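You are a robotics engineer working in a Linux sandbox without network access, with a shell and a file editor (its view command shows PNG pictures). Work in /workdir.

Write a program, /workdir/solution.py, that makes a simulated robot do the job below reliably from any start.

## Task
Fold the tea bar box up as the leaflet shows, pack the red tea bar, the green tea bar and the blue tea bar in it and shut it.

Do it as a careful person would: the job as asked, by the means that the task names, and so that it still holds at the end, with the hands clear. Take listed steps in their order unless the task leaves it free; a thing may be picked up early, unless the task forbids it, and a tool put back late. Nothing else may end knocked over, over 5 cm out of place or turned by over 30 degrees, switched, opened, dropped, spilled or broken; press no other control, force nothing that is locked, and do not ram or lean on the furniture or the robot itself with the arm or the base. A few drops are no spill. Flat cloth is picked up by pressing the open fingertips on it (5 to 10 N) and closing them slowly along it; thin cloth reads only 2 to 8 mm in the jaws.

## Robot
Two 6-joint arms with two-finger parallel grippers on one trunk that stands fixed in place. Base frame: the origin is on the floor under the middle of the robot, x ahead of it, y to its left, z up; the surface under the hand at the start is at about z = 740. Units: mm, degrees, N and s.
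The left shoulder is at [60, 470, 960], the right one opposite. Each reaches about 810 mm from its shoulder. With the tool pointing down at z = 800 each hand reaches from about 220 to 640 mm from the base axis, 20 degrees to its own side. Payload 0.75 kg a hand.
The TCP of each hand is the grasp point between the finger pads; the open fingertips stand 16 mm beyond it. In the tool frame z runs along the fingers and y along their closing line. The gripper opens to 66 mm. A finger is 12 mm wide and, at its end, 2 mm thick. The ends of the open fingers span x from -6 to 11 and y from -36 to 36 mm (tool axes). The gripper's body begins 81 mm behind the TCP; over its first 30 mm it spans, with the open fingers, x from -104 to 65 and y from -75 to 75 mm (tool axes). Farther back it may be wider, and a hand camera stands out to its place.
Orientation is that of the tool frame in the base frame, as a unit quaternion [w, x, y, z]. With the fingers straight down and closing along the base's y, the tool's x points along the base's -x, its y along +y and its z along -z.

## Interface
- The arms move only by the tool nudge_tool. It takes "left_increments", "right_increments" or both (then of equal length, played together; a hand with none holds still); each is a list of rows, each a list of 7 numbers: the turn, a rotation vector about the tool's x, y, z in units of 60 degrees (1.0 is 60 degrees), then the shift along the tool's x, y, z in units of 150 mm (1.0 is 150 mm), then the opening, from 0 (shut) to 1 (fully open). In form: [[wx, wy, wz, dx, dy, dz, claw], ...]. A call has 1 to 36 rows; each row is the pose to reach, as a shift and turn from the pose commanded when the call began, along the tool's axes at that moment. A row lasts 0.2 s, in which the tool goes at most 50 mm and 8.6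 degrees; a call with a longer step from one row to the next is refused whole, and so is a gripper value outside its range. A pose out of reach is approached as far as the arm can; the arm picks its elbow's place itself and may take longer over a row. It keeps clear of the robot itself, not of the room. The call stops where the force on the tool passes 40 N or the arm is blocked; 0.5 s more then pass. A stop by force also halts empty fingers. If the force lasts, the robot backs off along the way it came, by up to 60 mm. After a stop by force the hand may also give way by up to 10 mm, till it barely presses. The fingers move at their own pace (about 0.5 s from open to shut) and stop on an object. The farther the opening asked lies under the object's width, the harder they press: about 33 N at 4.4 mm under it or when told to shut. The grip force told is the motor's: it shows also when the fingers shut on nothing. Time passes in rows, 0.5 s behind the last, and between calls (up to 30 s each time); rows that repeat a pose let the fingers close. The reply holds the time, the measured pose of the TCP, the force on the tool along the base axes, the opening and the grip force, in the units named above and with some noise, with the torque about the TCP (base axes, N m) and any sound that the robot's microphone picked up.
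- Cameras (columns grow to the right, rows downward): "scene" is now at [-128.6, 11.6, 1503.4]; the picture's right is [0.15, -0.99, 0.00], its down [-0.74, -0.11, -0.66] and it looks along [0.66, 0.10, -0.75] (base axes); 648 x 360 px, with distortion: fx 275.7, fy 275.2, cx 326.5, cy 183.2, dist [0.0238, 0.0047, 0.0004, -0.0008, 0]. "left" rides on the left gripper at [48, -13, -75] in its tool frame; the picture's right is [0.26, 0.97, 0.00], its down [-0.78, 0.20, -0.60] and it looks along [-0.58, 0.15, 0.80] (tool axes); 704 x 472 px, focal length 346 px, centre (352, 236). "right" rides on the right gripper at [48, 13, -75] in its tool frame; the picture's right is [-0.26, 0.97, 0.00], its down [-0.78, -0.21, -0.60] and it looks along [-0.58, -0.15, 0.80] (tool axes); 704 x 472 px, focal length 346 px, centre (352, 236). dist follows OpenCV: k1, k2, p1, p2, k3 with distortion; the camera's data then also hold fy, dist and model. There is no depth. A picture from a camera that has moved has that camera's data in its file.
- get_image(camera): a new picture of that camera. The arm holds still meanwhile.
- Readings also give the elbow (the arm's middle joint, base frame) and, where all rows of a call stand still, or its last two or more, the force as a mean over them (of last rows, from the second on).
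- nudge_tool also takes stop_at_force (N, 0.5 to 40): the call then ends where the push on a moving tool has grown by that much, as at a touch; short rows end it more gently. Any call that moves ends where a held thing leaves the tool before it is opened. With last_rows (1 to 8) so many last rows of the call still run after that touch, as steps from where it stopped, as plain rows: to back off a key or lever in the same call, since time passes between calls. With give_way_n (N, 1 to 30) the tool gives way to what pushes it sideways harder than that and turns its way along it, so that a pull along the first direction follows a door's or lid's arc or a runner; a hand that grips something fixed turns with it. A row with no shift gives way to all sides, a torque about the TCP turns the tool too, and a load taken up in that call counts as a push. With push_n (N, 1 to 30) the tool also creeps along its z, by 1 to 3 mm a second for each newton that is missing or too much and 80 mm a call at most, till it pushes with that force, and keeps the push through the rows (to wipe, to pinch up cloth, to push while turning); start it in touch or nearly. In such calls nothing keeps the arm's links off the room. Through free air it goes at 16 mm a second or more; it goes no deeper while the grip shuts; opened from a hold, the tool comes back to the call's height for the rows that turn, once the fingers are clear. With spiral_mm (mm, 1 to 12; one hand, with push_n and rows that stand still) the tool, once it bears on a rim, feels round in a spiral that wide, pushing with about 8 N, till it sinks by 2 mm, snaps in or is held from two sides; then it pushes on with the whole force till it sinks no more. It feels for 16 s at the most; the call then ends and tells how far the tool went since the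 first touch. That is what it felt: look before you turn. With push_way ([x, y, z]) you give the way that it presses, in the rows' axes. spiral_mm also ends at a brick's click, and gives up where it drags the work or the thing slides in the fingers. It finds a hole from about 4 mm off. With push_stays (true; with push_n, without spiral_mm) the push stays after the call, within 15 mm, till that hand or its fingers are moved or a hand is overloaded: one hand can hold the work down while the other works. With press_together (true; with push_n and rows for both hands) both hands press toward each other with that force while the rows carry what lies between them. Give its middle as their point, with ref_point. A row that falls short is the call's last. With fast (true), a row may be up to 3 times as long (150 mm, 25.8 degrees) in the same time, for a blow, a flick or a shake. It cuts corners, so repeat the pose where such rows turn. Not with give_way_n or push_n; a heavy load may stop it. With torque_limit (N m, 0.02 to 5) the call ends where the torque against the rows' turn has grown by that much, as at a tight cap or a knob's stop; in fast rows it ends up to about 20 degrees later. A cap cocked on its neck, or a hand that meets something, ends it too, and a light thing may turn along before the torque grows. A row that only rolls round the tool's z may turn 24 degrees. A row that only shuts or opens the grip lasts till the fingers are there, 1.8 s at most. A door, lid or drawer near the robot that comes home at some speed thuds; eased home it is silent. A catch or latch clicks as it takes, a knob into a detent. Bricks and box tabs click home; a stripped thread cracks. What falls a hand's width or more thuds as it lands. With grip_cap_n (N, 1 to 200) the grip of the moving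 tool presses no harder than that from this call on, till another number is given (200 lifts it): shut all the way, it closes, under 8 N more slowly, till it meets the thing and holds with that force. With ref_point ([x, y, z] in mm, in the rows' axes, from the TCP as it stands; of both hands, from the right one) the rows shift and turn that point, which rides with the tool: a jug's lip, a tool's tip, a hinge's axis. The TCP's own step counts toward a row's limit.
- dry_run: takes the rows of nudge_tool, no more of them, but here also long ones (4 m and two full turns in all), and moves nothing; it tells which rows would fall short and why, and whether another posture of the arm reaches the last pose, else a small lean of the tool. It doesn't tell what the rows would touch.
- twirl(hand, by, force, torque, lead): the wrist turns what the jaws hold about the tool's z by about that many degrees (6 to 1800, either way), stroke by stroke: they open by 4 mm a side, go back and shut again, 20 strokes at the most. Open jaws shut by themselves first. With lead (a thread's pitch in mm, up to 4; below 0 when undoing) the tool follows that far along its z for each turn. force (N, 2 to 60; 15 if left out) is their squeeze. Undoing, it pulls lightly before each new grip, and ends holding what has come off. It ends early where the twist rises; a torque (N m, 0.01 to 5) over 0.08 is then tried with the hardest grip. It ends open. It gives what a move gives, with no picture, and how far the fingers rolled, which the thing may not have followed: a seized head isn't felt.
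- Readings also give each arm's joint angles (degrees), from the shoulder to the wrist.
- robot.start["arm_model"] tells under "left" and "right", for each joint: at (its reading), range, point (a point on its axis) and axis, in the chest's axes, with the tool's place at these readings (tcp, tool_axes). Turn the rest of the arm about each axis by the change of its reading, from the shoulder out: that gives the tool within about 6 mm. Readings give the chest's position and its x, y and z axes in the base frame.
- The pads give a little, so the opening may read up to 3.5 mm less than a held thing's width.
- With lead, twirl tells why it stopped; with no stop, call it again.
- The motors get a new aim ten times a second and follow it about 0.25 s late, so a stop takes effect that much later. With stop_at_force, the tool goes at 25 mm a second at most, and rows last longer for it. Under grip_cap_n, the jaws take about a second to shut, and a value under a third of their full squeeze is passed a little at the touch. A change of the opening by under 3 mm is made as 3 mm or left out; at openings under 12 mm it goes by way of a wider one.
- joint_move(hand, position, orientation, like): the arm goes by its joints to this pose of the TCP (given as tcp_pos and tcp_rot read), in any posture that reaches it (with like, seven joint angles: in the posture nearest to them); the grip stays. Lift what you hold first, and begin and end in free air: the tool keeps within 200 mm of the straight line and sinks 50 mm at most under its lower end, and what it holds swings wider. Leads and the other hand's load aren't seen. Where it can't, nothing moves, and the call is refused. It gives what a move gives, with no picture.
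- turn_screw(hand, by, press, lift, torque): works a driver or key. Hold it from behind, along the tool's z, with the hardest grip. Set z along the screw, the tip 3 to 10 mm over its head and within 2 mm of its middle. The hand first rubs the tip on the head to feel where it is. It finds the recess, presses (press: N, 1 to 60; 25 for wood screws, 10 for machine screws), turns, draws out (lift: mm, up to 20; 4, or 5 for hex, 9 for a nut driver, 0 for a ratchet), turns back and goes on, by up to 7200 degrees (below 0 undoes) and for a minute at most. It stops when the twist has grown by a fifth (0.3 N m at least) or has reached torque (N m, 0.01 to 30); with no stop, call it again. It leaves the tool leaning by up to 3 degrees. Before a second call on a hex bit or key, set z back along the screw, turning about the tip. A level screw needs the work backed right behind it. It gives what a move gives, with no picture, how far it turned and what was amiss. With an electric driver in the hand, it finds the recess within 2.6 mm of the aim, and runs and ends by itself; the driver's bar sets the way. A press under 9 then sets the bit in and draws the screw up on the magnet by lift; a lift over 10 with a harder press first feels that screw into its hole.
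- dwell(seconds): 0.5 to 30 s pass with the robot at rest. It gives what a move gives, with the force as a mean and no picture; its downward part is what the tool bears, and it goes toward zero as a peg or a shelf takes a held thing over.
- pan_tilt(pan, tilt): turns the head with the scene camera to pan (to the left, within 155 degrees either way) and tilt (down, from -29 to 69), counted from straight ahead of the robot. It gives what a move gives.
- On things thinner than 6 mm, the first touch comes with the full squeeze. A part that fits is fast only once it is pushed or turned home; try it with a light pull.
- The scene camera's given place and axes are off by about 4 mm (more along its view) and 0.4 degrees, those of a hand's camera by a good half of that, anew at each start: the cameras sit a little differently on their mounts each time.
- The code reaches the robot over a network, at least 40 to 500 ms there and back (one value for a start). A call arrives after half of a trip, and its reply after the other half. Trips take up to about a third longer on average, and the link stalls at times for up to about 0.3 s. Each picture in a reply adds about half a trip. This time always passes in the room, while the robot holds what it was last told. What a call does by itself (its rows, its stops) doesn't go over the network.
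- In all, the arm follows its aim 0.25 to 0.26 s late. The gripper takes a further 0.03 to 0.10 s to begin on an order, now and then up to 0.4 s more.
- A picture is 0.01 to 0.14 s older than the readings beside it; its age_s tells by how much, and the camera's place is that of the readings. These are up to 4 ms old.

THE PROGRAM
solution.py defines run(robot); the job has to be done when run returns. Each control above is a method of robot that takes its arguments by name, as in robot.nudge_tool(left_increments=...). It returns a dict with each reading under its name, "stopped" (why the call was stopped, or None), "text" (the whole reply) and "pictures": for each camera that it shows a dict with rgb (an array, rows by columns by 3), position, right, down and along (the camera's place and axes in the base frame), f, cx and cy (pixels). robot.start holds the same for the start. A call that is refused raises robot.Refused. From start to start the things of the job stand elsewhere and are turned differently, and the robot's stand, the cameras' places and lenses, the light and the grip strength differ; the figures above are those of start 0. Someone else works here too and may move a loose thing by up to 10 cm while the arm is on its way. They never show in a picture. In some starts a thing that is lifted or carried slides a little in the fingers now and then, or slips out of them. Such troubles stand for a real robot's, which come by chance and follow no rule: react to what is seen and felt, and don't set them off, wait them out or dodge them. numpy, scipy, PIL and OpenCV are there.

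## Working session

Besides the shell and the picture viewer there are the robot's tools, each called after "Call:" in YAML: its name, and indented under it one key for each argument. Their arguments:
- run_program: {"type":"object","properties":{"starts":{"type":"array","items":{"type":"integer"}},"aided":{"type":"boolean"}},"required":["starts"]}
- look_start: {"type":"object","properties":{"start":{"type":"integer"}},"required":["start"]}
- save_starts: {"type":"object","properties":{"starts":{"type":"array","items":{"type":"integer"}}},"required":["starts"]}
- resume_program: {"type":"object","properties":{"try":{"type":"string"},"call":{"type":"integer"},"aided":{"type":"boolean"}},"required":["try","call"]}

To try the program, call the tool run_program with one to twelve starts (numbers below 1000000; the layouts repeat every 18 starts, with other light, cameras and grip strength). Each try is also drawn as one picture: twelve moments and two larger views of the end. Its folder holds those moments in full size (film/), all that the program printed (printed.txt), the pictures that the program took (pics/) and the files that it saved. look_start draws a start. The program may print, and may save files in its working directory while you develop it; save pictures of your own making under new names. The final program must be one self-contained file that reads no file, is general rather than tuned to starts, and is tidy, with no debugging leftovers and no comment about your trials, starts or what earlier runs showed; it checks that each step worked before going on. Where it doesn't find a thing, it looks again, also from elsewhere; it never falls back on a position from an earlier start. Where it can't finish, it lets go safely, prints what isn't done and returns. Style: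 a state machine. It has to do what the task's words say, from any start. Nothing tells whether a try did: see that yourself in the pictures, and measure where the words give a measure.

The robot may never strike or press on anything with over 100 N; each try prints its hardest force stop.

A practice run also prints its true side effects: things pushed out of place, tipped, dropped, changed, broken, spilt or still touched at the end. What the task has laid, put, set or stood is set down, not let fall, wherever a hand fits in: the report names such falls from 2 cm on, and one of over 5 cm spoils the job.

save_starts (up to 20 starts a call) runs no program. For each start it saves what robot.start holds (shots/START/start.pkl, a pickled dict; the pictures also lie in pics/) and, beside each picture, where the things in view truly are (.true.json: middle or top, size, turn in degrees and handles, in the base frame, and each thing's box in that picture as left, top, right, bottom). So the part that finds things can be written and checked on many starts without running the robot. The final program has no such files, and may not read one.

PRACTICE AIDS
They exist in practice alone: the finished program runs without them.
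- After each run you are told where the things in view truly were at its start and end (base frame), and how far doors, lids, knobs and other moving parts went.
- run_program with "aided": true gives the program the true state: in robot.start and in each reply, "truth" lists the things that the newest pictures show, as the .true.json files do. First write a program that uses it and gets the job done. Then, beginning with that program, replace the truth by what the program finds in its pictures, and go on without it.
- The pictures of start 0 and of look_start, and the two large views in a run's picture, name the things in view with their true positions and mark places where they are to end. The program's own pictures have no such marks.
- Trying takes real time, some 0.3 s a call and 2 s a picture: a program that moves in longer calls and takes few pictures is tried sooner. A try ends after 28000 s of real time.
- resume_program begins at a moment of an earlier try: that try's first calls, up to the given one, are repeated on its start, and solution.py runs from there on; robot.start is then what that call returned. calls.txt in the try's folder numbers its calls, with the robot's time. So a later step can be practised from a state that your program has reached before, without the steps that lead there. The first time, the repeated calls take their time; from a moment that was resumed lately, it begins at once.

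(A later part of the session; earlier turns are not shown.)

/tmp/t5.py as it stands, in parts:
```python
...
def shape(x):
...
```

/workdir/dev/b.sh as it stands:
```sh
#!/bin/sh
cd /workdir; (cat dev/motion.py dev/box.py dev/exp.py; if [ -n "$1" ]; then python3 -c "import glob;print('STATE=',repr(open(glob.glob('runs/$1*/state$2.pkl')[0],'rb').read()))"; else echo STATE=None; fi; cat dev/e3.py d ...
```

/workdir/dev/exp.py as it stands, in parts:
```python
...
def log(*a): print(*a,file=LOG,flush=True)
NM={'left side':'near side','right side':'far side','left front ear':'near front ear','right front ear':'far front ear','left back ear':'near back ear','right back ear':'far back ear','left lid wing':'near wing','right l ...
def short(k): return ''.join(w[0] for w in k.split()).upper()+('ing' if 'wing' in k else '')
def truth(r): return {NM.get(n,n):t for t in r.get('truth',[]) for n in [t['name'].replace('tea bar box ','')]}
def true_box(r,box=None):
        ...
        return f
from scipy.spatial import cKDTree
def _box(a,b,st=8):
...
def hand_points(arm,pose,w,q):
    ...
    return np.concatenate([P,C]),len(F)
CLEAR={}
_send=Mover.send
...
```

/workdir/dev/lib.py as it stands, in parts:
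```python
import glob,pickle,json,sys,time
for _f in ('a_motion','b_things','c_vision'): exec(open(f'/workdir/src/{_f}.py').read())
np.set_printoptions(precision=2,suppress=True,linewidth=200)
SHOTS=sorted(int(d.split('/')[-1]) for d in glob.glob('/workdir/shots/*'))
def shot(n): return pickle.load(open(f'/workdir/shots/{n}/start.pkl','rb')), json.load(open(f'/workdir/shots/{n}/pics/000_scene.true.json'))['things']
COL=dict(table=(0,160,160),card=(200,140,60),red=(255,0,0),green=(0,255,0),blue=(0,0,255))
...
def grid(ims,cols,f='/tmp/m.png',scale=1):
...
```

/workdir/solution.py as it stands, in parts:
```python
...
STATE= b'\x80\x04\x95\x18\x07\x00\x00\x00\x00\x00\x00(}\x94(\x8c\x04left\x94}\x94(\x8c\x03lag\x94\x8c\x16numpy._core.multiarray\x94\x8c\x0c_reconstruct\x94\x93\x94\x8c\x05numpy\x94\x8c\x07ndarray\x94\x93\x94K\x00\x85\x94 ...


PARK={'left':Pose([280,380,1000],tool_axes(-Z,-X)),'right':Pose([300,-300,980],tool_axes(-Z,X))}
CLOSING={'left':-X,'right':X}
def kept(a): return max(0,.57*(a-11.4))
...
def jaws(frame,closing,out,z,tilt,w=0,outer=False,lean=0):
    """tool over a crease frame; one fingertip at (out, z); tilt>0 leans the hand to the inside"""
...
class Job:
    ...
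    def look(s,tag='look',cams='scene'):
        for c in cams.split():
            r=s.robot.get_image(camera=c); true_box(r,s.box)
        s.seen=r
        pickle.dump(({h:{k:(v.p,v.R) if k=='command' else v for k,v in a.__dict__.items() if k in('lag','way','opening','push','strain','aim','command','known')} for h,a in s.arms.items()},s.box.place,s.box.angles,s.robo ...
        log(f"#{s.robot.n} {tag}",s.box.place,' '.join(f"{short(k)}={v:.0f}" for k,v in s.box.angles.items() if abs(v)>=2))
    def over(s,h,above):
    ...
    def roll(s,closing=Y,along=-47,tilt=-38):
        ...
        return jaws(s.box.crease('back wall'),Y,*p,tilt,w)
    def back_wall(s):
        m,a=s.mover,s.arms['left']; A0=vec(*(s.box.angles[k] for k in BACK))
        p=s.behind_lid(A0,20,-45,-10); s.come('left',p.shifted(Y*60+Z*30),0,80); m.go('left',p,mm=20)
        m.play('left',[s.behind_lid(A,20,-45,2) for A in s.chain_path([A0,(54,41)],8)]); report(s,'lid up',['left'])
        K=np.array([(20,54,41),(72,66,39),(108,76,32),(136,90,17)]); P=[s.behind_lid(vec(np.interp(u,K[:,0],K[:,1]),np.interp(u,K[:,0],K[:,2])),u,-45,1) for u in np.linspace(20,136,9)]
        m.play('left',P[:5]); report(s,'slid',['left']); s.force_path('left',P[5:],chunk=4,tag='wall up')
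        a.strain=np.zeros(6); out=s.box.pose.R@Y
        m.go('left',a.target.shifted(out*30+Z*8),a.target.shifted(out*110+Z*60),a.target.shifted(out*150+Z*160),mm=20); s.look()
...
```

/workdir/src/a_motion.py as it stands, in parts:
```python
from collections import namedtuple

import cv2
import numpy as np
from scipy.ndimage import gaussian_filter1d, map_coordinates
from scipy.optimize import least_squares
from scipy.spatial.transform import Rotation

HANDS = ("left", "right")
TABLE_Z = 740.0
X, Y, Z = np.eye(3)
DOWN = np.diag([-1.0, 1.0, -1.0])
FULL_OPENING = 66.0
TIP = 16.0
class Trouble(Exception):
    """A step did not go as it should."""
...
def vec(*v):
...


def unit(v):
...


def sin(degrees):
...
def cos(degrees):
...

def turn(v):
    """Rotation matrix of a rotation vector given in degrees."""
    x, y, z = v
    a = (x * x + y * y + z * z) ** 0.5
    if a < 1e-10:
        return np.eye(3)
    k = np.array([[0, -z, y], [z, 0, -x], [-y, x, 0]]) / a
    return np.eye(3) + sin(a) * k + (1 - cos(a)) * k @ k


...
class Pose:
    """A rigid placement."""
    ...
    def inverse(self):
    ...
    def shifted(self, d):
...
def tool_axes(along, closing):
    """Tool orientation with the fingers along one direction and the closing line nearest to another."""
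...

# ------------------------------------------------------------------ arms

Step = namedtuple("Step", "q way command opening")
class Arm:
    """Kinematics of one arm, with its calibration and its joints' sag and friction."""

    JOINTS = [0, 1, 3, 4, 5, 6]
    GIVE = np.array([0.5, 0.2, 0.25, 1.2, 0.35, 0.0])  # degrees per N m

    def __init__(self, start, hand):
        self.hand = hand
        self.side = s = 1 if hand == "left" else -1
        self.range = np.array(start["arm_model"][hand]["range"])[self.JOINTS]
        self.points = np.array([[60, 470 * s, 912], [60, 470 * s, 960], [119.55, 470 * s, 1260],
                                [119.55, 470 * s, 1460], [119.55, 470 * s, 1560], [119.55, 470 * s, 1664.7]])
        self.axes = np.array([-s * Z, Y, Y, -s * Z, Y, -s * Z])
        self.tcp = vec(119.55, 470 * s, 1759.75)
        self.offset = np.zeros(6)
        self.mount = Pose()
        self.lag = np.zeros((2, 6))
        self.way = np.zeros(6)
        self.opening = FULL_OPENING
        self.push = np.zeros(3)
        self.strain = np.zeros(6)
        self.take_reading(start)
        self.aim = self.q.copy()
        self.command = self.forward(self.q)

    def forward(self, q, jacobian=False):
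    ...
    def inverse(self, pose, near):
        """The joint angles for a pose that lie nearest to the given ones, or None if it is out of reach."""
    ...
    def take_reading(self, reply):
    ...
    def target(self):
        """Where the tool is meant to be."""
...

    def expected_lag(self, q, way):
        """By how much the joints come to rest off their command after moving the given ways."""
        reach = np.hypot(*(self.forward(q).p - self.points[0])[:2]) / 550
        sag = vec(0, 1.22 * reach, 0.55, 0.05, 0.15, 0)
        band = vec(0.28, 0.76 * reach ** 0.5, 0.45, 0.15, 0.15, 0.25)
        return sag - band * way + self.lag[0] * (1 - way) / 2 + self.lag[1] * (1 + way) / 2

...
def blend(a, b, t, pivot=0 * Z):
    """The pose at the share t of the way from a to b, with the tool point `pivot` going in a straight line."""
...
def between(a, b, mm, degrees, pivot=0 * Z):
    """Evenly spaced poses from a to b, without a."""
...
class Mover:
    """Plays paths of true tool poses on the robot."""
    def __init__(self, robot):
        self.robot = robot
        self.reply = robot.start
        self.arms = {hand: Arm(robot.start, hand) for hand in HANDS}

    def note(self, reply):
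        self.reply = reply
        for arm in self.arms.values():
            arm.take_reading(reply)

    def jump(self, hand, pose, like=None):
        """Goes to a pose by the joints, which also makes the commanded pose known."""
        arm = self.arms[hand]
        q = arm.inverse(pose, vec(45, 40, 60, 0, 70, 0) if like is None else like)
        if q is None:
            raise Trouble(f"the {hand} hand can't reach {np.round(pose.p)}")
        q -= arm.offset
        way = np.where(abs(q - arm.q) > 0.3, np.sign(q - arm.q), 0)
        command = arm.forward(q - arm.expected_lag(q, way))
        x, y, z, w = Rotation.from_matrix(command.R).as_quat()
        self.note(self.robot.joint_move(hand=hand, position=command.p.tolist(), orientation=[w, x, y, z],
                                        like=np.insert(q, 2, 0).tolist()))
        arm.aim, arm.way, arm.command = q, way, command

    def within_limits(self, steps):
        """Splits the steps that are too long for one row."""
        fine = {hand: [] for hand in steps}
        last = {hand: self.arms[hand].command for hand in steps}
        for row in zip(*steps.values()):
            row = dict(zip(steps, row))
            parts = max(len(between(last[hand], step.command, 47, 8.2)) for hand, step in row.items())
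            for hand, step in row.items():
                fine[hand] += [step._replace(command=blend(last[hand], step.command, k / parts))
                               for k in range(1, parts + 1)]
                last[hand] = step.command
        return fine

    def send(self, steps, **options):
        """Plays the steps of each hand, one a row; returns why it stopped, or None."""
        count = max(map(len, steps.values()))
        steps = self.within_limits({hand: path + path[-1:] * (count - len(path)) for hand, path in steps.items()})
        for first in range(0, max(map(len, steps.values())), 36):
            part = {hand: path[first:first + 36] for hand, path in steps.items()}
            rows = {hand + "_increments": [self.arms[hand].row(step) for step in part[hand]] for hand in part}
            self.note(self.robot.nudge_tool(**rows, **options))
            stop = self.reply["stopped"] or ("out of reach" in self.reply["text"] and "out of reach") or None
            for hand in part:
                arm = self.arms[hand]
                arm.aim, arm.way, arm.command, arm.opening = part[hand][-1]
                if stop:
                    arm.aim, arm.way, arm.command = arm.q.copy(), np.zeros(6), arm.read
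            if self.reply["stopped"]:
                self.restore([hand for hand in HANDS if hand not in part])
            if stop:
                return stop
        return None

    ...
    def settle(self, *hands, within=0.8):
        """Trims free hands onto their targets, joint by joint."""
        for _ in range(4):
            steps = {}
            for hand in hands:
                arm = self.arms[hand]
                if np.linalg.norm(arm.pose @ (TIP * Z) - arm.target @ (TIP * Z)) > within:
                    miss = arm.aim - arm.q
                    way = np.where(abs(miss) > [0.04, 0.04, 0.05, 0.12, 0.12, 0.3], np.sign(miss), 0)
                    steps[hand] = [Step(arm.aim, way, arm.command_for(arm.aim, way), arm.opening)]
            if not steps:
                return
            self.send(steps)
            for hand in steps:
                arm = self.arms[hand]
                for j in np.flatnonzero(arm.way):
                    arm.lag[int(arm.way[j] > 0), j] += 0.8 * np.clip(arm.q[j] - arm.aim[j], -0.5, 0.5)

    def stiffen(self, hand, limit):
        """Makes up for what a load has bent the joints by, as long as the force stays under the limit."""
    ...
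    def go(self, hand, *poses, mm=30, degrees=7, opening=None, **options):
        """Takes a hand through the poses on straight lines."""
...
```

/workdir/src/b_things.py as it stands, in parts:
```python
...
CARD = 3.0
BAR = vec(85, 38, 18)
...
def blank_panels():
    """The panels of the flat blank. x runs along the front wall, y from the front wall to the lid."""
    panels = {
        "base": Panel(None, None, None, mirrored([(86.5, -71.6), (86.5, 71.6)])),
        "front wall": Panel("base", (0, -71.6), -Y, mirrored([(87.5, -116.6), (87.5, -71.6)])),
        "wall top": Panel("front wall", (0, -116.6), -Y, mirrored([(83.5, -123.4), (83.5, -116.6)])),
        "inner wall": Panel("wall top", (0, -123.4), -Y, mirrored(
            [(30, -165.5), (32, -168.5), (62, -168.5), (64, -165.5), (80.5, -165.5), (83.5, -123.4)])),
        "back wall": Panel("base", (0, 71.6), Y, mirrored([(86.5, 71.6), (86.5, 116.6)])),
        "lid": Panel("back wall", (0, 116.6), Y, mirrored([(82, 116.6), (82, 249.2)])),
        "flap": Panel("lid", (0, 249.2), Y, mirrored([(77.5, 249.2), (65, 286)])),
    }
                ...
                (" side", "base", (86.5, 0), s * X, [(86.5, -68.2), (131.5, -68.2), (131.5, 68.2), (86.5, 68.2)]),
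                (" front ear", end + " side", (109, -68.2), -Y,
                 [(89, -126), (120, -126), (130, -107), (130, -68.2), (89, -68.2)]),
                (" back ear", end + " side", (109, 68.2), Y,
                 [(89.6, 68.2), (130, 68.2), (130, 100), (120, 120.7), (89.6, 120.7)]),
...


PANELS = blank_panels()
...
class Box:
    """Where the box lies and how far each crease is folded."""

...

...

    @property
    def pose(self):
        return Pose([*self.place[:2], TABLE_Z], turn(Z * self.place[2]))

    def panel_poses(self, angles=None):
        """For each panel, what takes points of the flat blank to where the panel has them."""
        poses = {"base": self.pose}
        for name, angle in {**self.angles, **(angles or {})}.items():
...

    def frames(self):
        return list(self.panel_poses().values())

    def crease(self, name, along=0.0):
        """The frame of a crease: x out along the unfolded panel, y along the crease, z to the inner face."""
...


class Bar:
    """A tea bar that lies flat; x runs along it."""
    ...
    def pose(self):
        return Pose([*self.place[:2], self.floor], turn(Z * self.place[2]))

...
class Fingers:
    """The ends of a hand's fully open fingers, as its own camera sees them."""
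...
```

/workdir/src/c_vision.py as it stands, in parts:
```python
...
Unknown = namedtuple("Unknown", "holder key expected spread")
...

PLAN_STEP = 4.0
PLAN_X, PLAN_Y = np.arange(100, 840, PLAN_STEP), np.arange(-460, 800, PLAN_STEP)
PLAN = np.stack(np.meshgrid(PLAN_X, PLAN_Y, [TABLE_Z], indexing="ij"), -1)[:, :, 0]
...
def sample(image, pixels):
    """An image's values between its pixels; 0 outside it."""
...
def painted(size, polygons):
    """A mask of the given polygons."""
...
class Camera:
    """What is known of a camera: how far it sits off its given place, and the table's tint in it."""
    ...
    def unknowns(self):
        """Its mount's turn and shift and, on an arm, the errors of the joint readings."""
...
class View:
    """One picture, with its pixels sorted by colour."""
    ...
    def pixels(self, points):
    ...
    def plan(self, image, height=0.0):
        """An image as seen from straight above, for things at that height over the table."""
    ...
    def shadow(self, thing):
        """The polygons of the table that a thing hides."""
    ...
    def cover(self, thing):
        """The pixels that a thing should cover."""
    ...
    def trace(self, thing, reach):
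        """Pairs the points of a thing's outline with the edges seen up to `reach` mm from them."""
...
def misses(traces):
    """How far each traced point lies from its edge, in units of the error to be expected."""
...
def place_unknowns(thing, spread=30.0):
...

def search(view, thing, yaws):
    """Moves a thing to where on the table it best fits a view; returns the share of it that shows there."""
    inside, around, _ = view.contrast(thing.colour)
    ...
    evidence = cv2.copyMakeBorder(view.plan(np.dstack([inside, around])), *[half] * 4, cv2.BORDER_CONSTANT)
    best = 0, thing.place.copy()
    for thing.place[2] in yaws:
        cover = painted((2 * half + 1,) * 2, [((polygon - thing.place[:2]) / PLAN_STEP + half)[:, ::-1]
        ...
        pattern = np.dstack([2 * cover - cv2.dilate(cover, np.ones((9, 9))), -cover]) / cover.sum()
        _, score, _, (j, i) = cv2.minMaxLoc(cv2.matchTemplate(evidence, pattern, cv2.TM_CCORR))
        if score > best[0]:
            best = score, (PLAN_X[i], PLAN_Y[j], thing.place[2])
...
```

View /tmp/m.png

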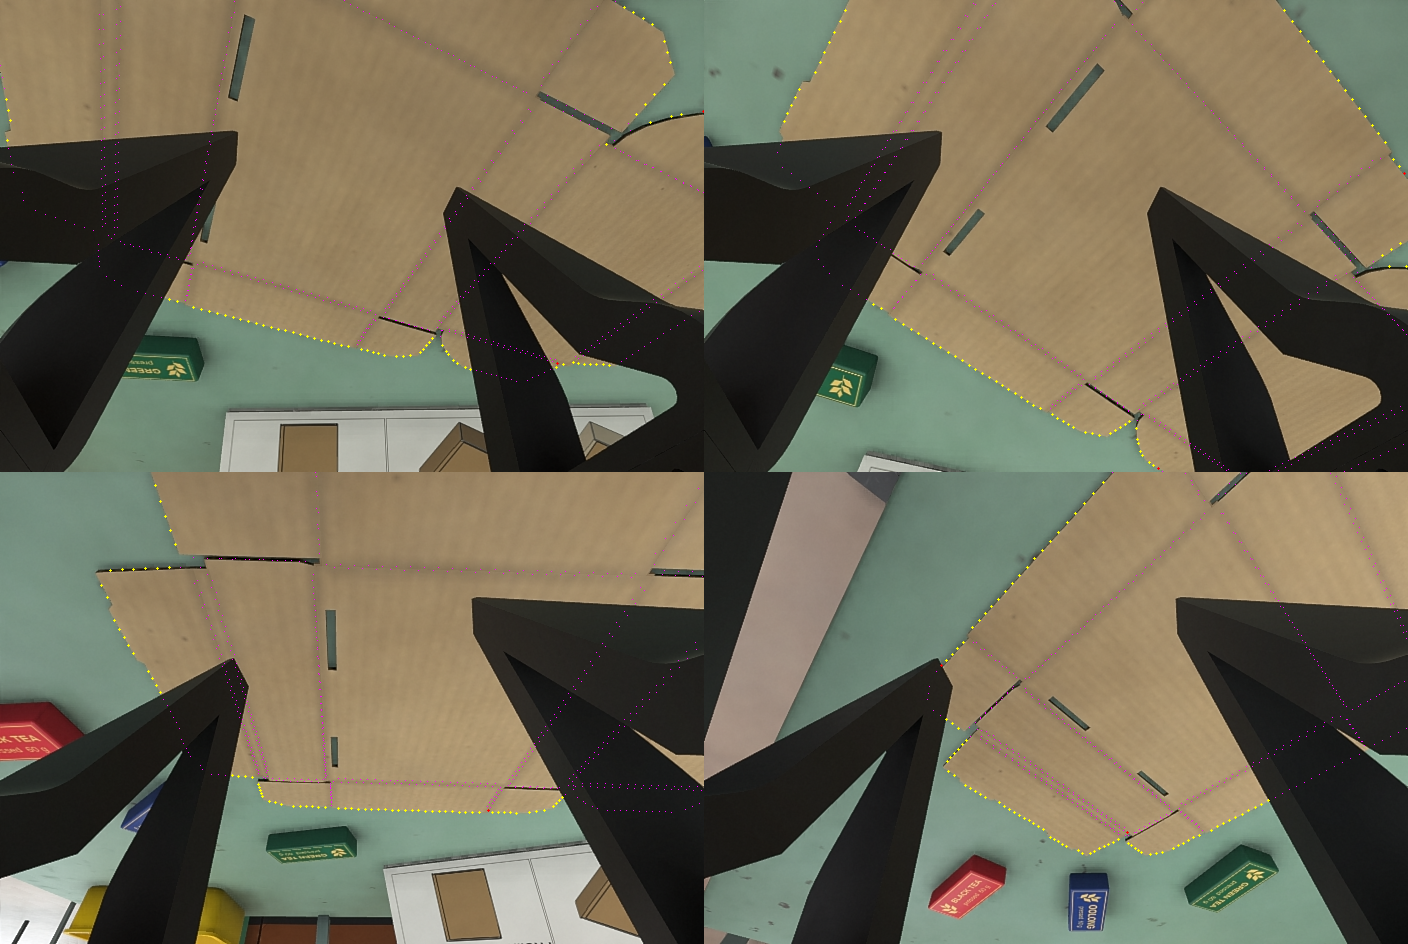

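```bash
cd /workdir; cat > /tmp/t8.py <<'E'
exec(open('/workdir/dev/lib.py').read())
ims=[]
for n in range(18):
    s,T=shot(n); v=View(Camera(),s['pictures']['scene'])
    B=[Bar('red',[*t['centre'][:2],t['yaw']]) for t in T if t['name']=='tea bar']
    C=[b.pose@b.shape.outlines[0] for b in B]
    E=[b.pose@b.shape.points for b in B]
    gap=min(np.linalg.norm(E[i][:,None]-E[j],axis=2).min() for i in range(3) for j in range(i))
    other=~(v.masks['table']|v.masks['card']|v.masks['dark']|v.masks['red']|v.masks['green']|v.masks['blue'])
    cl=cv2.morphologyEx((v.plan(other)>.5).astype('u1'),cv2.MORPH_OPEN,np.ones((3,3)))>0
    m=cl&(PLAN[...,0]>400)&(abs(PLAN[...,1]-160)<220)
    print(n,[(b.place.astype(int).tolist(),int(np.hypot(b.place[0]-60,b.place[1]+470)),'WAY' if ((c[:,1]>-200)&(c[:,0]<545)).any() else '') for b,c in zip(B,C)],int(gap),PLAN[m][:,0].min())
    im=v.plan(s['pictures']['scene']['rgb']).astype('u1'); im[cl]=im[cl]//2+np.array([127,0,127],'u1'); ims.append(im[::-1,::-1])
grid(ims,5)
E
python3 /tmp/t8.py
```

```text
0 [([568, -317, 29], 530, ''), ([413, -242, 169], 420, ''), ([632, -202, -165], 631, '')] 53 724.0
1 [([267, -215, -123], 328, 'WAY'), ([510, -282, 6], 487, ''), ([485, -170, 144], 520, 'WAY')] 56 584.0
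2 [([337, -179, 78], 401, 'WAY'), ([648, -231, -93], 634, ''), ([455, -183, 139], 488, 'WAY')] 53 648.0
3 [([296, -107, -26], 432, 'WAY'), ([571, -37, -122], 669, 'WAY'), ([445, -132, 116], 512, 'WAY')] 71 584.0
4 [([405, -271, 91], 398, ''), ([597, -99, -78], 652, ''), ([518, -218, -51], 522, 'WAY')] 65 556.0
5 [([351, -287, 29], 343, ''), ([475, -225, -150], 481, 'WAY'), ([623, -276, -62], 595, '')] 53 600.0
6 [([287, -192, -103], 358, 'WAY'), ([284, -327, -90], 265, ''), ([442, -125, 21], 514, 'WAY')] 48 556.0
7 [([394, -139, -6], 470, 'WAY'), ([454, -264, -126], 444, ''), ([543, -140, -44], 584, 'WAY')] 65 540.0
8 [([298, -79, 153], 457, 'WAY'), ([396, -75, 69], 518, 'WAY'), ([509, -235, -148], 506, 'WAY')] 27 688.0
9 [([278, -90, 161], 438, 'WAY'), ([435, -117, -131], 515, 'WAY'), ([584, -169, 65], 604, '')] 83 620.0
10 [([336, -201, 80], 385, 'WAY'), ([610, -121, -41], 651, ''), ([450, -177, -126], 487, 'WAY')] 55 620.0
11 [([316, -96, 118], 453, 'WAY'), ([429, -189, 53], 463, 'WAY'), ([632, -119, 150], 671, '')] 82 704.0
12 [([232, -123, 3], 387, 'WAY'), ([384, -225, 9], 406, 'WAY'), ([487, -205, -107], 502, 'WAY')] 30 568.0
13 [([339, -284, 172], 335, ''), ([337, -198, -144], 388, 'WAY'), ([488, -203, 143], 504, 'WAY')] 26 500.0
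14 [([329, -138, 1], 427, 'WAY'), ([535, -184, 46], 554, ''), ([506, -79, 66], 593, 'WAY')] 44 636.0
15 [([337, -61, 142], 493, 'WAY'), ([454, -193, 106], 481, 'WAY'), ([504, -83, 124], 588, 'WAY')] 54 616.0
16 [([289, -91, -22], 442, 'WAY'), ([456, -191, 135], 484, 'WAY'), ([571, -163, -160], 596, 'WAY')] 42 592.0
17 [([378, -71, 102], 510, 'WAY'), ([474, -131, 55], 535, 'WAY'), ([587, -91, -147], 649, 'WAY')] 34 572.0
```

View /tmp/m.png

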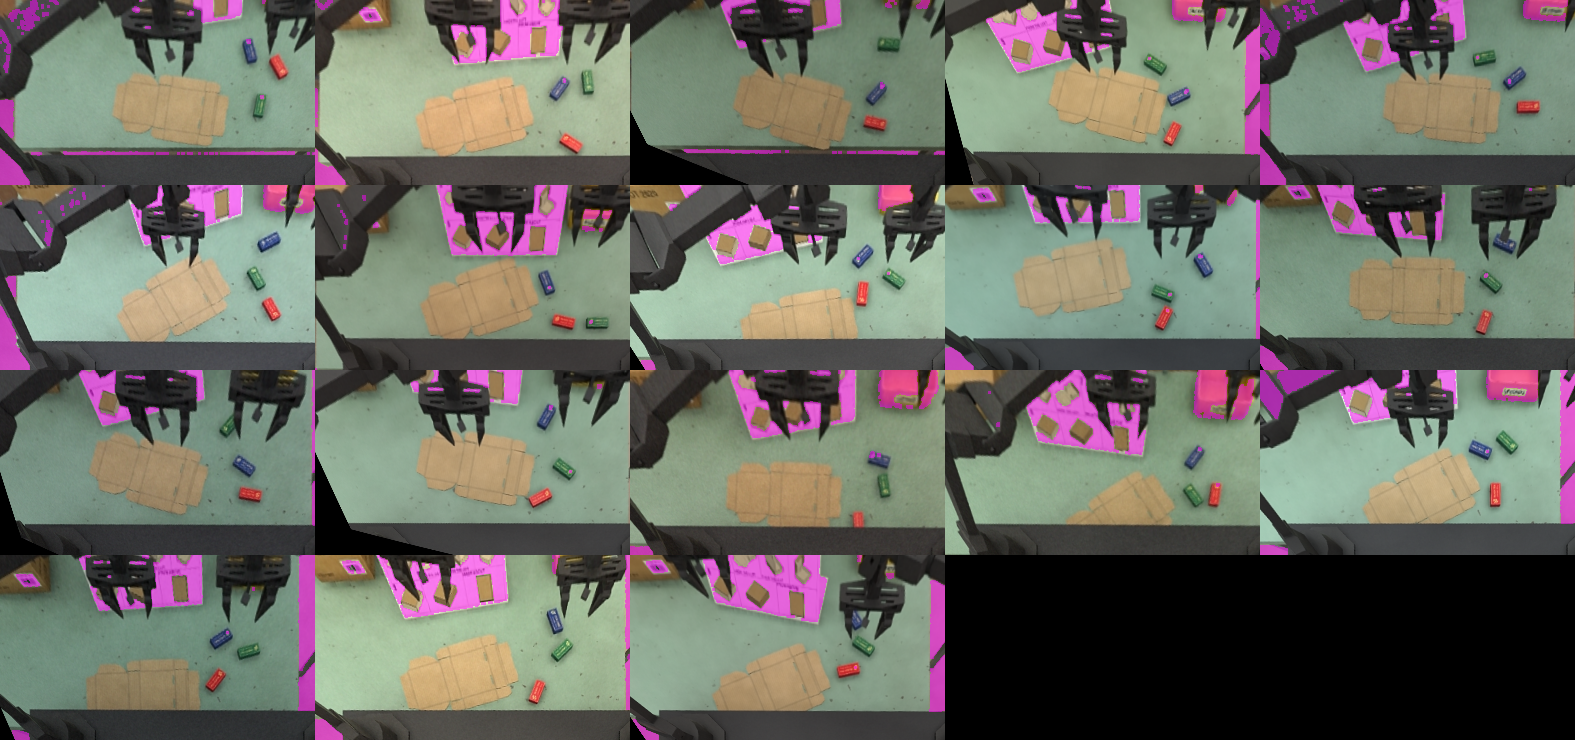

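```bash
cd /workdir; python3 - <<'E'
p='src/a_motion.py'; s=open(p).read()
s=s.replace('''from collections import namedtuple

import cv2
import numpy as np
from scipy.ndimage import gaussian_filter1d, map_coordinates
from scipy.optimize import least_squares
''','''"""Folds the tea bar box, packs the three tea bars in it and shuts it.

The program fits a model of the box to its pictures. That tells where the box lies, how far each crease is folded
and, at the outset, by how much the arms and cameras are off. A state machine (Job) takes the box through the
leaflet's steps, looks at it after each, and repeats a step that has not worked. Lengths are in mm, angles in degrees.
"""
from collections import Counter, namedtuple

import cv2
import numpy as np
from scipy.ndimage import gaussian_filter1d
''')
s=s.replace("DOWN = np.diag([-1.0, 1.0, -1.0])\n","")
s=s.replace("        self.mount = Pose()\n","")
s=s.replace('''def turn(v):''','''def way(degrees):
    return vec(cos(degrees), sin(degrees))


def turn(v):''')
s=s.replace("def way(degrees)","def heading(degrees)")
s=s.replace('''# ------------------------------------------------------------------ arms
''','''def lying(place, height=TABLE_Z):
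    """The frame of a thing that lies flat at a place given as x, y and yaw."""
    return Pose([*place[:2], height], turn(Z * place[2]))


# ------------------------------------------------------------------ arms
''')
s=s.replace('''    JOINTS = [0, 1, 3, 4, 5, 6]
''','''    JOINTS = [0, 1, 3, 4, 5, 6]
    EASY = np.array([45, 40, 60, 0, 70, 50])  # a posture in the middle of the work
''')
s=s.replace('''    def expected_lag(self''','''    @property
    def miss(self):
        """From where the fingertips are meant to be to where they are."""
        return self.pose @ (TIP * Z) - self.target @ (TIP * Z)

    def expected_lag(self''')
s=s.replace("np.linalg.norm(arm.pose @ (TIP * Z) - arm.target @ (TIP * Z)) > within","np.linalg.norm(arm.miss) > within")
s=s.replace('''    def jump(self, hand, pose, like=None):''','''    def jump(self, hand, pose):''').replace("vec(45, 40, 60, 0, 70, 0) if like is None else like","Arm.EASY")
s=s.replace('''    def within_limits(self, steps):
        """Splits the steps that are too long for one row."""
''','''    def within_limits(self, steps, fast):
        """Splits the steps that are too long for one row."""
        limits = (120, 24) if fast else (47, 8.2)
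''').replace("step.command, 47, 8.2))","step.command, *limits))")
s=s.replace('''        steps = self.within_limits({hand: path + path[-1:] * (count - len(path)) for hand, path in steps.items()})
''','''        steps = {hand: path + path[-1:] * (count - len(path)) for hand, path in steps.items()}
        steps = self.within_limits(steps, options.get("fast"))
''')
s=s.replace('''        self.reply = reply
        for arm in self.arms.values():
            arm.take_reading(reply)
''','''        self.reply = reply
        self.clicks += reply["text"].count("click")
        for arm in self.arms.values():
            arm.take_reading(reply)
''').replace('''        self.reply = robot.start
''','''        self.reply = robot.start
        self.clicks = 0
''')
open(p,'w').write(s)
p='src/b_things.py'; s=open(p).read()
s=s.replace("return Pose([*self.place[:2], TABLE_Z], turn(Z * self.place[2]))","return lying(self.place)").replace("return Pose([*self.place[:2], self.floor], turn(Z * self.place[2]))","return lying(self.place, self.floor)")
s=s.replace('''    def frames(self):
        return [self.pose]
''','''    @property
    def corners(self):
        return self.pose @ self.shape.outlines[0]

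    def frames(self):
        return [self.pose]
''')
s=s.replace('''    def crease(self, name, along=0.0):''','''    def profile(self, names, angles, y, depth=0.0):
        """Where a line of the blank lies, out from and above the first of a run of creases, at those angles."""
        point = self.panel_poses(dict(zip(names, angles)))[names[-1]] @ vec(0, y, depth)
        return (self.crease(names[0]).inverse() @ point)[[0, 2]]

    def crease(self, name, along=0.0):''')
open(p,'w').write(s)
p='src/c_vision.py'; s=open(p).read()
s=s.replace('''        _, score, _, (j, i) = cv2.minMaxLoc(cv2.matchTemplate(evidence, pattern, cv2.TM_CCORR))
''','''        scores = cv2.matchTemplate(evidence, pattern, cv2.TM_CCORR) + near * (abs(thing.place[2] - old[2]) < 5)
        _, score, _, (j, i) = cv2.minMaxLoc(scores)
''').replace('''    best = 0, thing.place.copy()
''','''    old = thing.place.copy()
    near = loyalty * (np.linalg.norm(PLAN[..., :2] - old[:2], axis=2) < 7)
    best = 0, old
''').replace('''def search(view, thing, yaws):
    """Moves a thing to where on the table it best fits a view; returns the share of it that shows there."""''','''def search(view, thing, yaws, loyalty=0.0):
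    """Moves a thing to where on the table it best fits a view, with a bonus for staying; returns how well it fits."""''')
s+='''

def search_fold(views, box, name):
    """Sets a crease to the angle at which the box covers the most card and the least table in the views."""
    expected, scores = box.angles[name], {}
    evidence = [(view.masks["card"].astype(float) - view.masks["table"])
                * (np.linalg.norm(view.pose.p - box.pose.p) / view.focal[0]) ** 2 for view in views]
    for box.angles[name] in np.arange(expected % 5 - 55, 125, 5):
        angle = box.angles[name]
        scores[angle] = sum(e[view.cover(box) > 0].sum() for view, e in zip(views, evidence)) - 3 * abs(angle - expected)
    box.angles[name] = max(scores, key=scores.get)


def free_spot(view, bar, shoulder):
    """The cost of sliding a bar clear of the box's work place to where it can be taken, and the place to slide it to."""
    def cells(points):
        return ((points[..., :2] - PLAN[0, 0, :2]) / PLAN_STEP)[..., ::-1]

    own = cv2.dilate(painted(PLAN.shape[:2], map(cells, view.shadow(bar))), np.ones((5, 5)))
    blocked = cv2.morphologyEx(((view.plan(view.masks["table"]) < 0.5) & (own == 0)).astype(np.float32),
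                               cv2.MORPH_OPEN, np.ones((3, 3)))
    corners = (bar.corners - bar.pose.p)[:, :2]
    foot = painted((45, 45), [corners[:, ::-1] / PLAN_STEP + 22]).astype(np.float32)
    touching, crowding = (cv2.filter2D(blocked, -1, cv2.dilate(foot, np.ones((k, k)))) for k in (3, 15))
    goals = PLAN[::2, ::2, :2].reshape(-1, 2)
    goals = goals[(goals[:, 0] > 290) & (goals[:, 1] + corners[:, 1].max() < CLEAR_Y - 18)
                  & (abs(np.linalg.norm(goals - shoulder[:2], axis=1) - 430) < 115)]
    ways = cells(np.linspace(bar.place[:2], goals, 20))
    length = np.linalg.norm(goals - bar.place[:2], axis=1)
    cost = length * (1 + 0.5 * sample(touching, ways).mean(0)) + 6 * sample(crowding, ways[-1:])[0]
    return cost.min() - length[cost.argmin()], vec(*goals[cost.argmin()], bar.place[2])


class Eyes:
    """Takes the pictures and keeps what they have shown."""

    def __init__(self, robot, hands):
        self.robot, self.hands = robot, hands
        self.cameras = {"scene": Camera(), **{hand: Camera(arm) for hand, arm in hands.arms.items()}}
        self.flat_sightings = []

    def look(self, name):
        reply = self.robot.get_image(camera=name)
        self.hands.note(reply)
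        return View(self.cameras[name], reply["pictures"][name])

    def scene_views(self):
        """Views of the table with the head straight on and then, as long as more are asked for, turned aside."""
        yield self.look("scene")
        for pan in (25, -25):
            self.robot.pan_tilt(pan=pan, tilt=HEAD_TILT)
            view = self.look("scene")
            self.robot.pan_tilt(pan=0, tilt=HEAD_TILT)
            yield view

    def find_blank(self):
        """The flat blank, and the view that shows it."""
        for view in self.scene_views():
            box = Box([400, 50, 0])
            if search(view, box, range(-90, 91, 4)) > 0.3:
                adjust([(view, box)], place_unknowns(box), (12, 6, 4))
                return box, view
        raise Trouble("the flat box is not to be seen")

    def calibrate(self, box, views):
        """Fits the arms' and the cameras' errors to these and all earlier views of the flat blank."""
        blank = Box(box.place)
        self.flat_sightings += [(view, blank) for view in views]
        fingers = [(view, Fingers(view)) for view in views if view.camera.arm]
        known = {name: camera.unknowns() for name, camera in self.cameras.items()}
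        places = [u for b in {b: 0 for _, b in self.flat_sightings} for u in place_unknowns(b)]
        adjust(fingers, [u for hand in HANDS for u in known[hand][3:6]], (7, 3))
        if len(self.flat_sightings) == len(views):
            joints = [u for hand in HANDS for u in known[hand][6:]]
            adjust(self.flat_sightings, places + known["scene"] + joints, (45, 32, 22, 14, 9))
        adjust(self.flat_sightings + fingers, places + sum(known.values(), []), (6, 4, 3, 2))
        box.place[:] = blank.place
        for hand in HANDS:
            off = misses([view.trace(blank, 5) for view in views if view.camera is self.cameras[hand]])
            if (abs(off) < 1.5).sum() < max(60, 0.7 * len(off)):
                self.flat_sightings.clear()
                raise Trouble(f"the {hand} hand's pictures do not fit the flat box")

    def inspect(self, box, folds=(), hands=()):
        """Brings the box's place up to date, and its folds, of which those named may be far from what is expected."""
        views = [self.look(name) for name in ("scene", *hands)]
        expected, old = dict(box.angles), box.place.copy()
        for name in folds:
            search_fold(views, box, name)
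        if search(views[0], box, old[2] + np.arange(-30, 31, 3), loyalty=0.04) < 0.2:
            box.place[:] = old
            raise Trouble("the box is not to be seen")
        if np.linalg.norm(box.place[:2] - old[:2]) < 7 and abs(box.place[2] - old[2]) < 5:
            box.place[:] = old
        else:
            box.angles.update(expected)
            for name in folds:
                search_fold(views, box, name)
        angles = [Unknown(box.angles, name, angle, 10 if name in folds else 3)
                  for name, angle in box.angles.items() if angle or name in folds]
        adjust([(view, box) for view in views], place_unknowns(box, 8) + angles, (9, 6, 4, 3))
        return views

    def find_bar(self, colour, views):
        """The bar of that colour as the first of the views that shows it has it, or None."""
        for view in views:
            bar = Bar(colour, [420, -200, 0])
            if search(view, bar, range(0, 180, 15)) > 0.1 and search(view, bar, range(0, 180, 6)) > 0.27:
                adjust([(view, bar)], place_unknowns(bar), (12, 6, 4))
                return bar
        return None


def clutter_in(view):
    """The plan of what stands on the far part of the table besides the box and the bars."""
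    other = ~np.any(list(view.masks.values()), 0)
    return cv2.morphologyEx((view.plan(other) > 0.5).astype(np.uint8), cv2.MORPH_OPEN, np.ones((5, 5))) \\
        * (PLAN[..., 0] > 400)
'''
s=s.replace("PLAN_STEP = 4.0","HEAD_TILT = 52\nCLEAR_Y = -180.0  # the box is worked on to the left of this line\nPLAN_STEP = 4.0")
open(p,'w').write(s)
E
cat > src/d_hands.py <<'E'


# ------------------------------------------------------------------ moves

PLATFORM = vec(165, 850)  # x and z of the front edge of the robot's own platform
BODY = np.array([(x, y, -77) for x in (-32, 27) for y in (-75, 75)]
                + [(-104, y, -95) for y in (-26, 26)] + [(65, y, -66) for y in (-26, 26)], float)
PAD_X, PAD_HALF_WIDTH = 2.5, 6.0


def leaning(closing, x=0.0, y=0.0):
    """Tool orientation with the hand leaning toward +x and +y by those angles."""
    return tool_axes(-vec(sin(x) / cos(x), sin(y) / cos(y), 1), closing)


def fingertip(point, normal, axes, opening=0.0, finger=0):
    """The tool pose in which one fingertip (+1 or -1) or both (0) rest on a plane at a point."""
    middle = vec(PAD_X, finger * (opening / 2 + 1), TIP)
    half = vec(PAD_HALF_WIDTH, 1 if finger else opening / 2 + 2, 0)
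    return Pose(point + normal * (abs(normal @ axes) @ half) - axes @ middle, axes)


class Across:
    """Tool poses that close across a crease, given by where a pad's end is, out from the crease and above it."""

    def __init__(self, frame, closing):
        self.frame = frame
        self.out = frame.R[:, 0]
        self.sense = 1 if self.out @ closing < 0 else -1

    def __call__(self, point, tilt, opening=0.0, outer=False, lean=0.0):
        """A tilt above 0 leans the hand in over the crease, a lean above 0 along it to the robot's left."""
        R = turn(-X * lean * np.sign(self.frame.R[1, 1])) @ tool_axes([sin(tilt), 0, -cos(tilt)], -self.sense * X)
        pad = vec(PAD_X, self.sense * opening / (-2 if outer else 2), TIP)
        return self.frame @ Pose(vec(point[0], 0, point[1] + PAD_HALF_WIDTH * abs(sin(lean))) - R @ pad, R)


class Hands(Mover):
    """The moves that the job's steps are made of."""

    def __init__(self, robot):
        super().__init__(robot)
        self.clutter = np.zeros(PLAN.shape[:2], np.uint8)

    def awkwardness(self, hand, pose):
        """What speaks against a pose; infinite if the arm can't well take it or the hand has no room there."""
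        q = self.arms[hand].inverse(pose, Arm.EASY)
        body = pose @ BODY
        gap = np.linalg.norm(np.maximum(body[:, [0, 2]] - PLATFORM, 0), axis=1).min()
        if q is None or q[2] < 30 or q[4] < 14 or abs(q[5]) > 160 or gap < 18 or body[:, 2].min() < TABLE_Z + 22:
            return np.inf
        cells = (body[None, :, :2] - PLAN[0, 0, :2])[..., ::-1] / PLAN_STEP
        return abs(q[5] - Arm.EASY[5]) / 20 + 2 * max(0, 46 - q[2]) + 10 * sample(self.clutter, cells).sum()

    def route(self, hand, *poses):
        """Rows through free air: the fingertips go straight, and the hand turns as its joints do."""
        arm = self.arms[hand]
        rows, q = [arm.target], arm.aim + arm.offset
        for pose in poses:
            new, tips = arm.inverse(pose, Arm.EASY), (rows[-1] @ (TIP * Z), pose @ (TIP * Z))
            if new is None:
                raise Trouble(f"the {hand} hand can't reach {np.round(pose.p)}")
            count = int(max(np.linalg.norm(tips[1] - tips[0]) / 50, abs(new - q).max() / 15)) + 1
            for t in np.arange(1, count + 1) / count:
                straight = arm.forward(q + (new - q) * t)
                row = straight.shifted(tips[0] + (tips[1] - tips[0]) * t - straight @ (TIP * Z))
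                rows.append(straight if arm.inverse(row, q) is None else row)
            rows.append(pose)
            q = new
        return rows[1:]

    def travel(self, hand, *poses, opening=None):
        stop = self.play(hand, self.route(hand, *poses), opening, free=True, fast=True)
        if stop:
            raise Trouble(f"the {hand} hand was stopped on its way: {stop}")

    def approach(self, hand, pose, opening, back=60 * Z, via=(), within=1.2):
        """Comes to a pose from where `back` points, and trims the hand onto it."""
        above, near = pose.shifted(back), pose.shifted(6 * unit(back))
        rows = self.route(hand, *via, above) + between(above, near, 25, 8) + between(near, pose, 4, 8)
        stop = self.play(hand, rows, opening, free=True, fast=True)
        if stop or np.linalg.norm(self.arms[hand].miss) > 12:
            raise Trouble(f"the {hand} hand met something on its way")
        self.settle(hand, within=within)

    def press(self, hand, pose, force, opening, above=60, via=()):
        """Sets the fingertips down and keeps them pressing."""
        arm = self.arms[hand]
        self.approach(hand, pose.shifted(5 * Z), opening, above * Z, via)
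        self.play(hand, [pose.shifted(z * Z) for z in (2.5, 0, -2, -1, 0)],
                  pushes=[-share * force * Z for share in (0, 0, 0, 0.4, 0.8)])
        for _ in range(3):
            missing = force - arm.force[2]
            if abs(arm.miss[2]) > 6:
                raise Trouble(f"the {hand} hand did not touch down where it should")
            if abs(missing) < 4:
                break
            arm.push = arm.push - np.clip(0.8 * missing, -0.3 * force, 0.5 * force) * Z
            self.go(hand, pose)

    def lift(self, hand, height=75):
        """Stops pressing and takes the fingertips straight up to that height over the table."""
        arm = self.arms[hand]
        arm.push, arm.strain = np.zeros(3), np.zeros(6)
        rise = TABLE_Z + height - (arm.target @ (TIP * Z))[2]
        if rise > 4:
            self.go(hand, arm.target.shifted(2 * Z), arm.target.shifted(rise * Z))

    def insist(self, hand, within, limit):
        """Works against a load till the hand is on its target or the force has reached the limit."""
        arm = self.arms[hand]
        for _ in range(3):
            if np.linalg.norm(arm.miss) < within or np.linalg.norm(arm.force) > limit:
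                break
            self.stiffen(hand, limit)
            self.play(hand, [arm.target])

    def follow(self, hand, poses, openings, chunk=3, within=2.5, limit=24):
        """Follows a path against a load, a few poses at a time."""
        openings = np.broadcast_to(openings, len(poses))
        for k in range(0, len(poses), chunk):
            part = slice(k, k + chunk)
            if "held" in (self.play(hand, poses[part], openings[part]) or ""):
                self.play(hand, poses[part][-1:], openings[part][-1:])
            self.insist(hand, within, limit)
        self.arms[hand].strain = np.zeros(6)

    def slide(self, hand, thing, spots, goal, opening, force):
        """Presses both fingertips on one of the spots of a thing's top and slides the thing to the goal."""
        move = goal - thing.place
        count = int(np.hypot(*move[:2]) / 18 + abs(move[2]) / 5) + 3
        frames = [lying(place) for place in np.linspace(thing.place, goal, count)]
        touches = [(abs(lean) / 2 + 20 * rank, fingertip(spot, Z, turn(Z * yaw) @ leaning(Y, lean), opening))
                   for rank, spot in enumerate(spots) for yaw in range(0, 360, 30)
                   for lean in (-44, -37, -28, -15, 0, 15, 28, 37)]
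        costs = [cost + sum(self.awkwardness(hand, frame @ touch) for frame in (frames[0], frames[-1]))
                 for cost, touch in touches]
        if min(costs) == np.inf:
            raise Trouble(f"the {hand} hand can't get at the thing at {np.round(thing.place[:2])}")
        poses = [frame @ touches[np.argmin(costs)][1] for frame in frames]
        self.press(hand, poses[0], force, opening)
        self.play(hand, poses[1:])
        self.insist(hand, 3, 25)
        thing.place[:] = goal
        self.lift(hand, 90)

    def lever(self, hand, across, length, top, force, tilt, opening, via=()):
        """Pushes a pad against the edge of a flat panel and lifts the panel by that friction up to the angle `top`."""
        arm, out, first, sure = self.arms[hand], across.out, np.degrees(5 / length), 24

        def at(angle, clear=0.0):
            return across(length * heading(angle) + [clear, 2 * sin(-tilt)], tilt, opening, outer=True)

        def rise(low, high, push):
            angles = np.linspace(low, high, int(max((high - low) / 8, np.radians(high - low) * length / 11)) + 2)
            self.play(hand, [at(a) for a in angles],
                      pushes=[-push * cos(a) * out - Z * max(0, force * (sin(a) - 0.38)) for a in angles])

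        def caught():
            return arm.miss @ out > -6 or arm.force @ out > force / 2

        for attempt in range(3):
            self.press(hand, at(0, 6), 14, opening, *((12,) if attempt else (60, via)))
            down, push = arm.push, 1.2 * force
            self.play(hand, [at(0, 4), at(0, 2)] + [at(0)] * 5 + [at(first / 2), at(first)],
                      pushes=[down - share * push * out for share in (0.4, 0.8, 1, 1)]
                      + [share * down - push * out for share in (0.7, 0.45, 0.2, 0, 0)])
            if caught():
                push += 1.2 * np.clip(force - arm.force @ out, -4, 8)
                rise(first, sure, push)
            if caught():
                rise(sure, top, 0.9 * push)
                arm.push = np.zeros(3)
                return [at(top), at(top - 8, 5 + length / 30), at(top - 18, 8 + length / 24)]
            arm.push, force = np.zeros(3), 1.12 * force
            self.play(hand, [at(sure), at(sure, length * (1 - cos(sure)) + 6)])
        raise Trouble("the finger slips off the panel's edge")
E
cat > src/e_job.py <<'E'


# ------------------------------------------------------------------ the job

CLOSING = {"left": -X, "right": X}
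PARKED = {"left": Pose([280, 400, 980], leaning(-X)), "right": Pose([290, -350, 970], leaning(X))}
SURVEY_VIEWS = {"left": [(X, 330, 330, 190), (Y, 280, 200, 170), (-X, 300, 150, 170)],
                "right": [(-X, 330, -170, 190), (Y, 300, -50, 170), (X, 330, 0, 170)]}
CLOSE_VIEWS = {"left": [(Y, -60, 230, 90, 30), (-X, 0, 150, 90, 25), (-X, 70, 50, 80, 12), (-X, -70, 30, 80, 0)],
               "right": [(Y, -60, -120, 80, -25), (X, -40, -30, 80, -25), (X, 60, -50, 80, -25), (X, 0, 120, 90, -28)]}
FRONT, BACK = ("front wall", "wall top", "inner wall"), ("back wall", "lid")
SLOTS = {"red": -50.0, "green": 50.0, "blue": 0.0}
WALL_Y, LID_Y = 52.0, -50.0  # where the box is put for the work on its walls and on its lid


def angle_path(keys, step):
    """Sets of angles through the given ones, evenly spaced by their sum."""
    keys = np.array(keys, float)
    sums = keys.sum(1)
    return [vec(*(np.interp(total, sums, column) for column in keys.T))
            for total in np.linspace(sums[0], sums[-1], int((sums[-1] - sums[0]) / step) + 2)]


class Job:
    """The state machine. A state's method does its step, checks it and names the next state, or raises Trouble."""

    def __init__(self, robot):
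        self.robot = robot
        self.hands = Hands(robot)
        self.arms = self.hands.arms
        self.eyes = Eyes(robot, self.hands)
        self.box = None
        self.room = None
        self.holding = None
        self.failures = Counter()

    def run(self, state="survey"):
        while state != "done":
            try:
                state = getattr(self, state)()
            except (Trouble, self.robot.Refused) as trouble:
                print(f"{state}: {trouble}")
                self.failures[state] += 1
                self.let_go()
                if self.failures[state] > 4:
                    print(f"Not done: {state} and what follows.")
                    return
        print("The box is folded, packed and shut.")

    # ---- states

    def survey(self):
        """Finds the blank and the room on the table, and calibrates the arms on it."""
        for hand in HANDS:
            self.hands.jump(hand, PARKED[hand])
        self.robot.pan_tilt(pan=0, tilt=HEAD_TILT)
        self.box, scene = self.eyes.find_blank()
        views = [scene]
        for hand in HANDS:
            for closing, x, y, height in SURVEY_VIEWS[hand]:
                self.hands.travel(hand, Pose([x, y, TABLE_Z + height], leaning(closing)), opening=FULL_OPENING)
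                views.append(self.eyes.look(hand))
            self.park(hand)
        self.eyes.calibrate(self.box, views)
        self.hands.clutter = clutter_in(scene)
        ahead = (self.hands.clutter > 0) & (abs(PLAN[..., 1] - 160) < 220)
        self.room = max(PLAN[ahead][:, 0].min(initial=700), 490)
        return "clear_table"

    def clear_table(self):
        """Slides the bars out of the place where the box is folded."""
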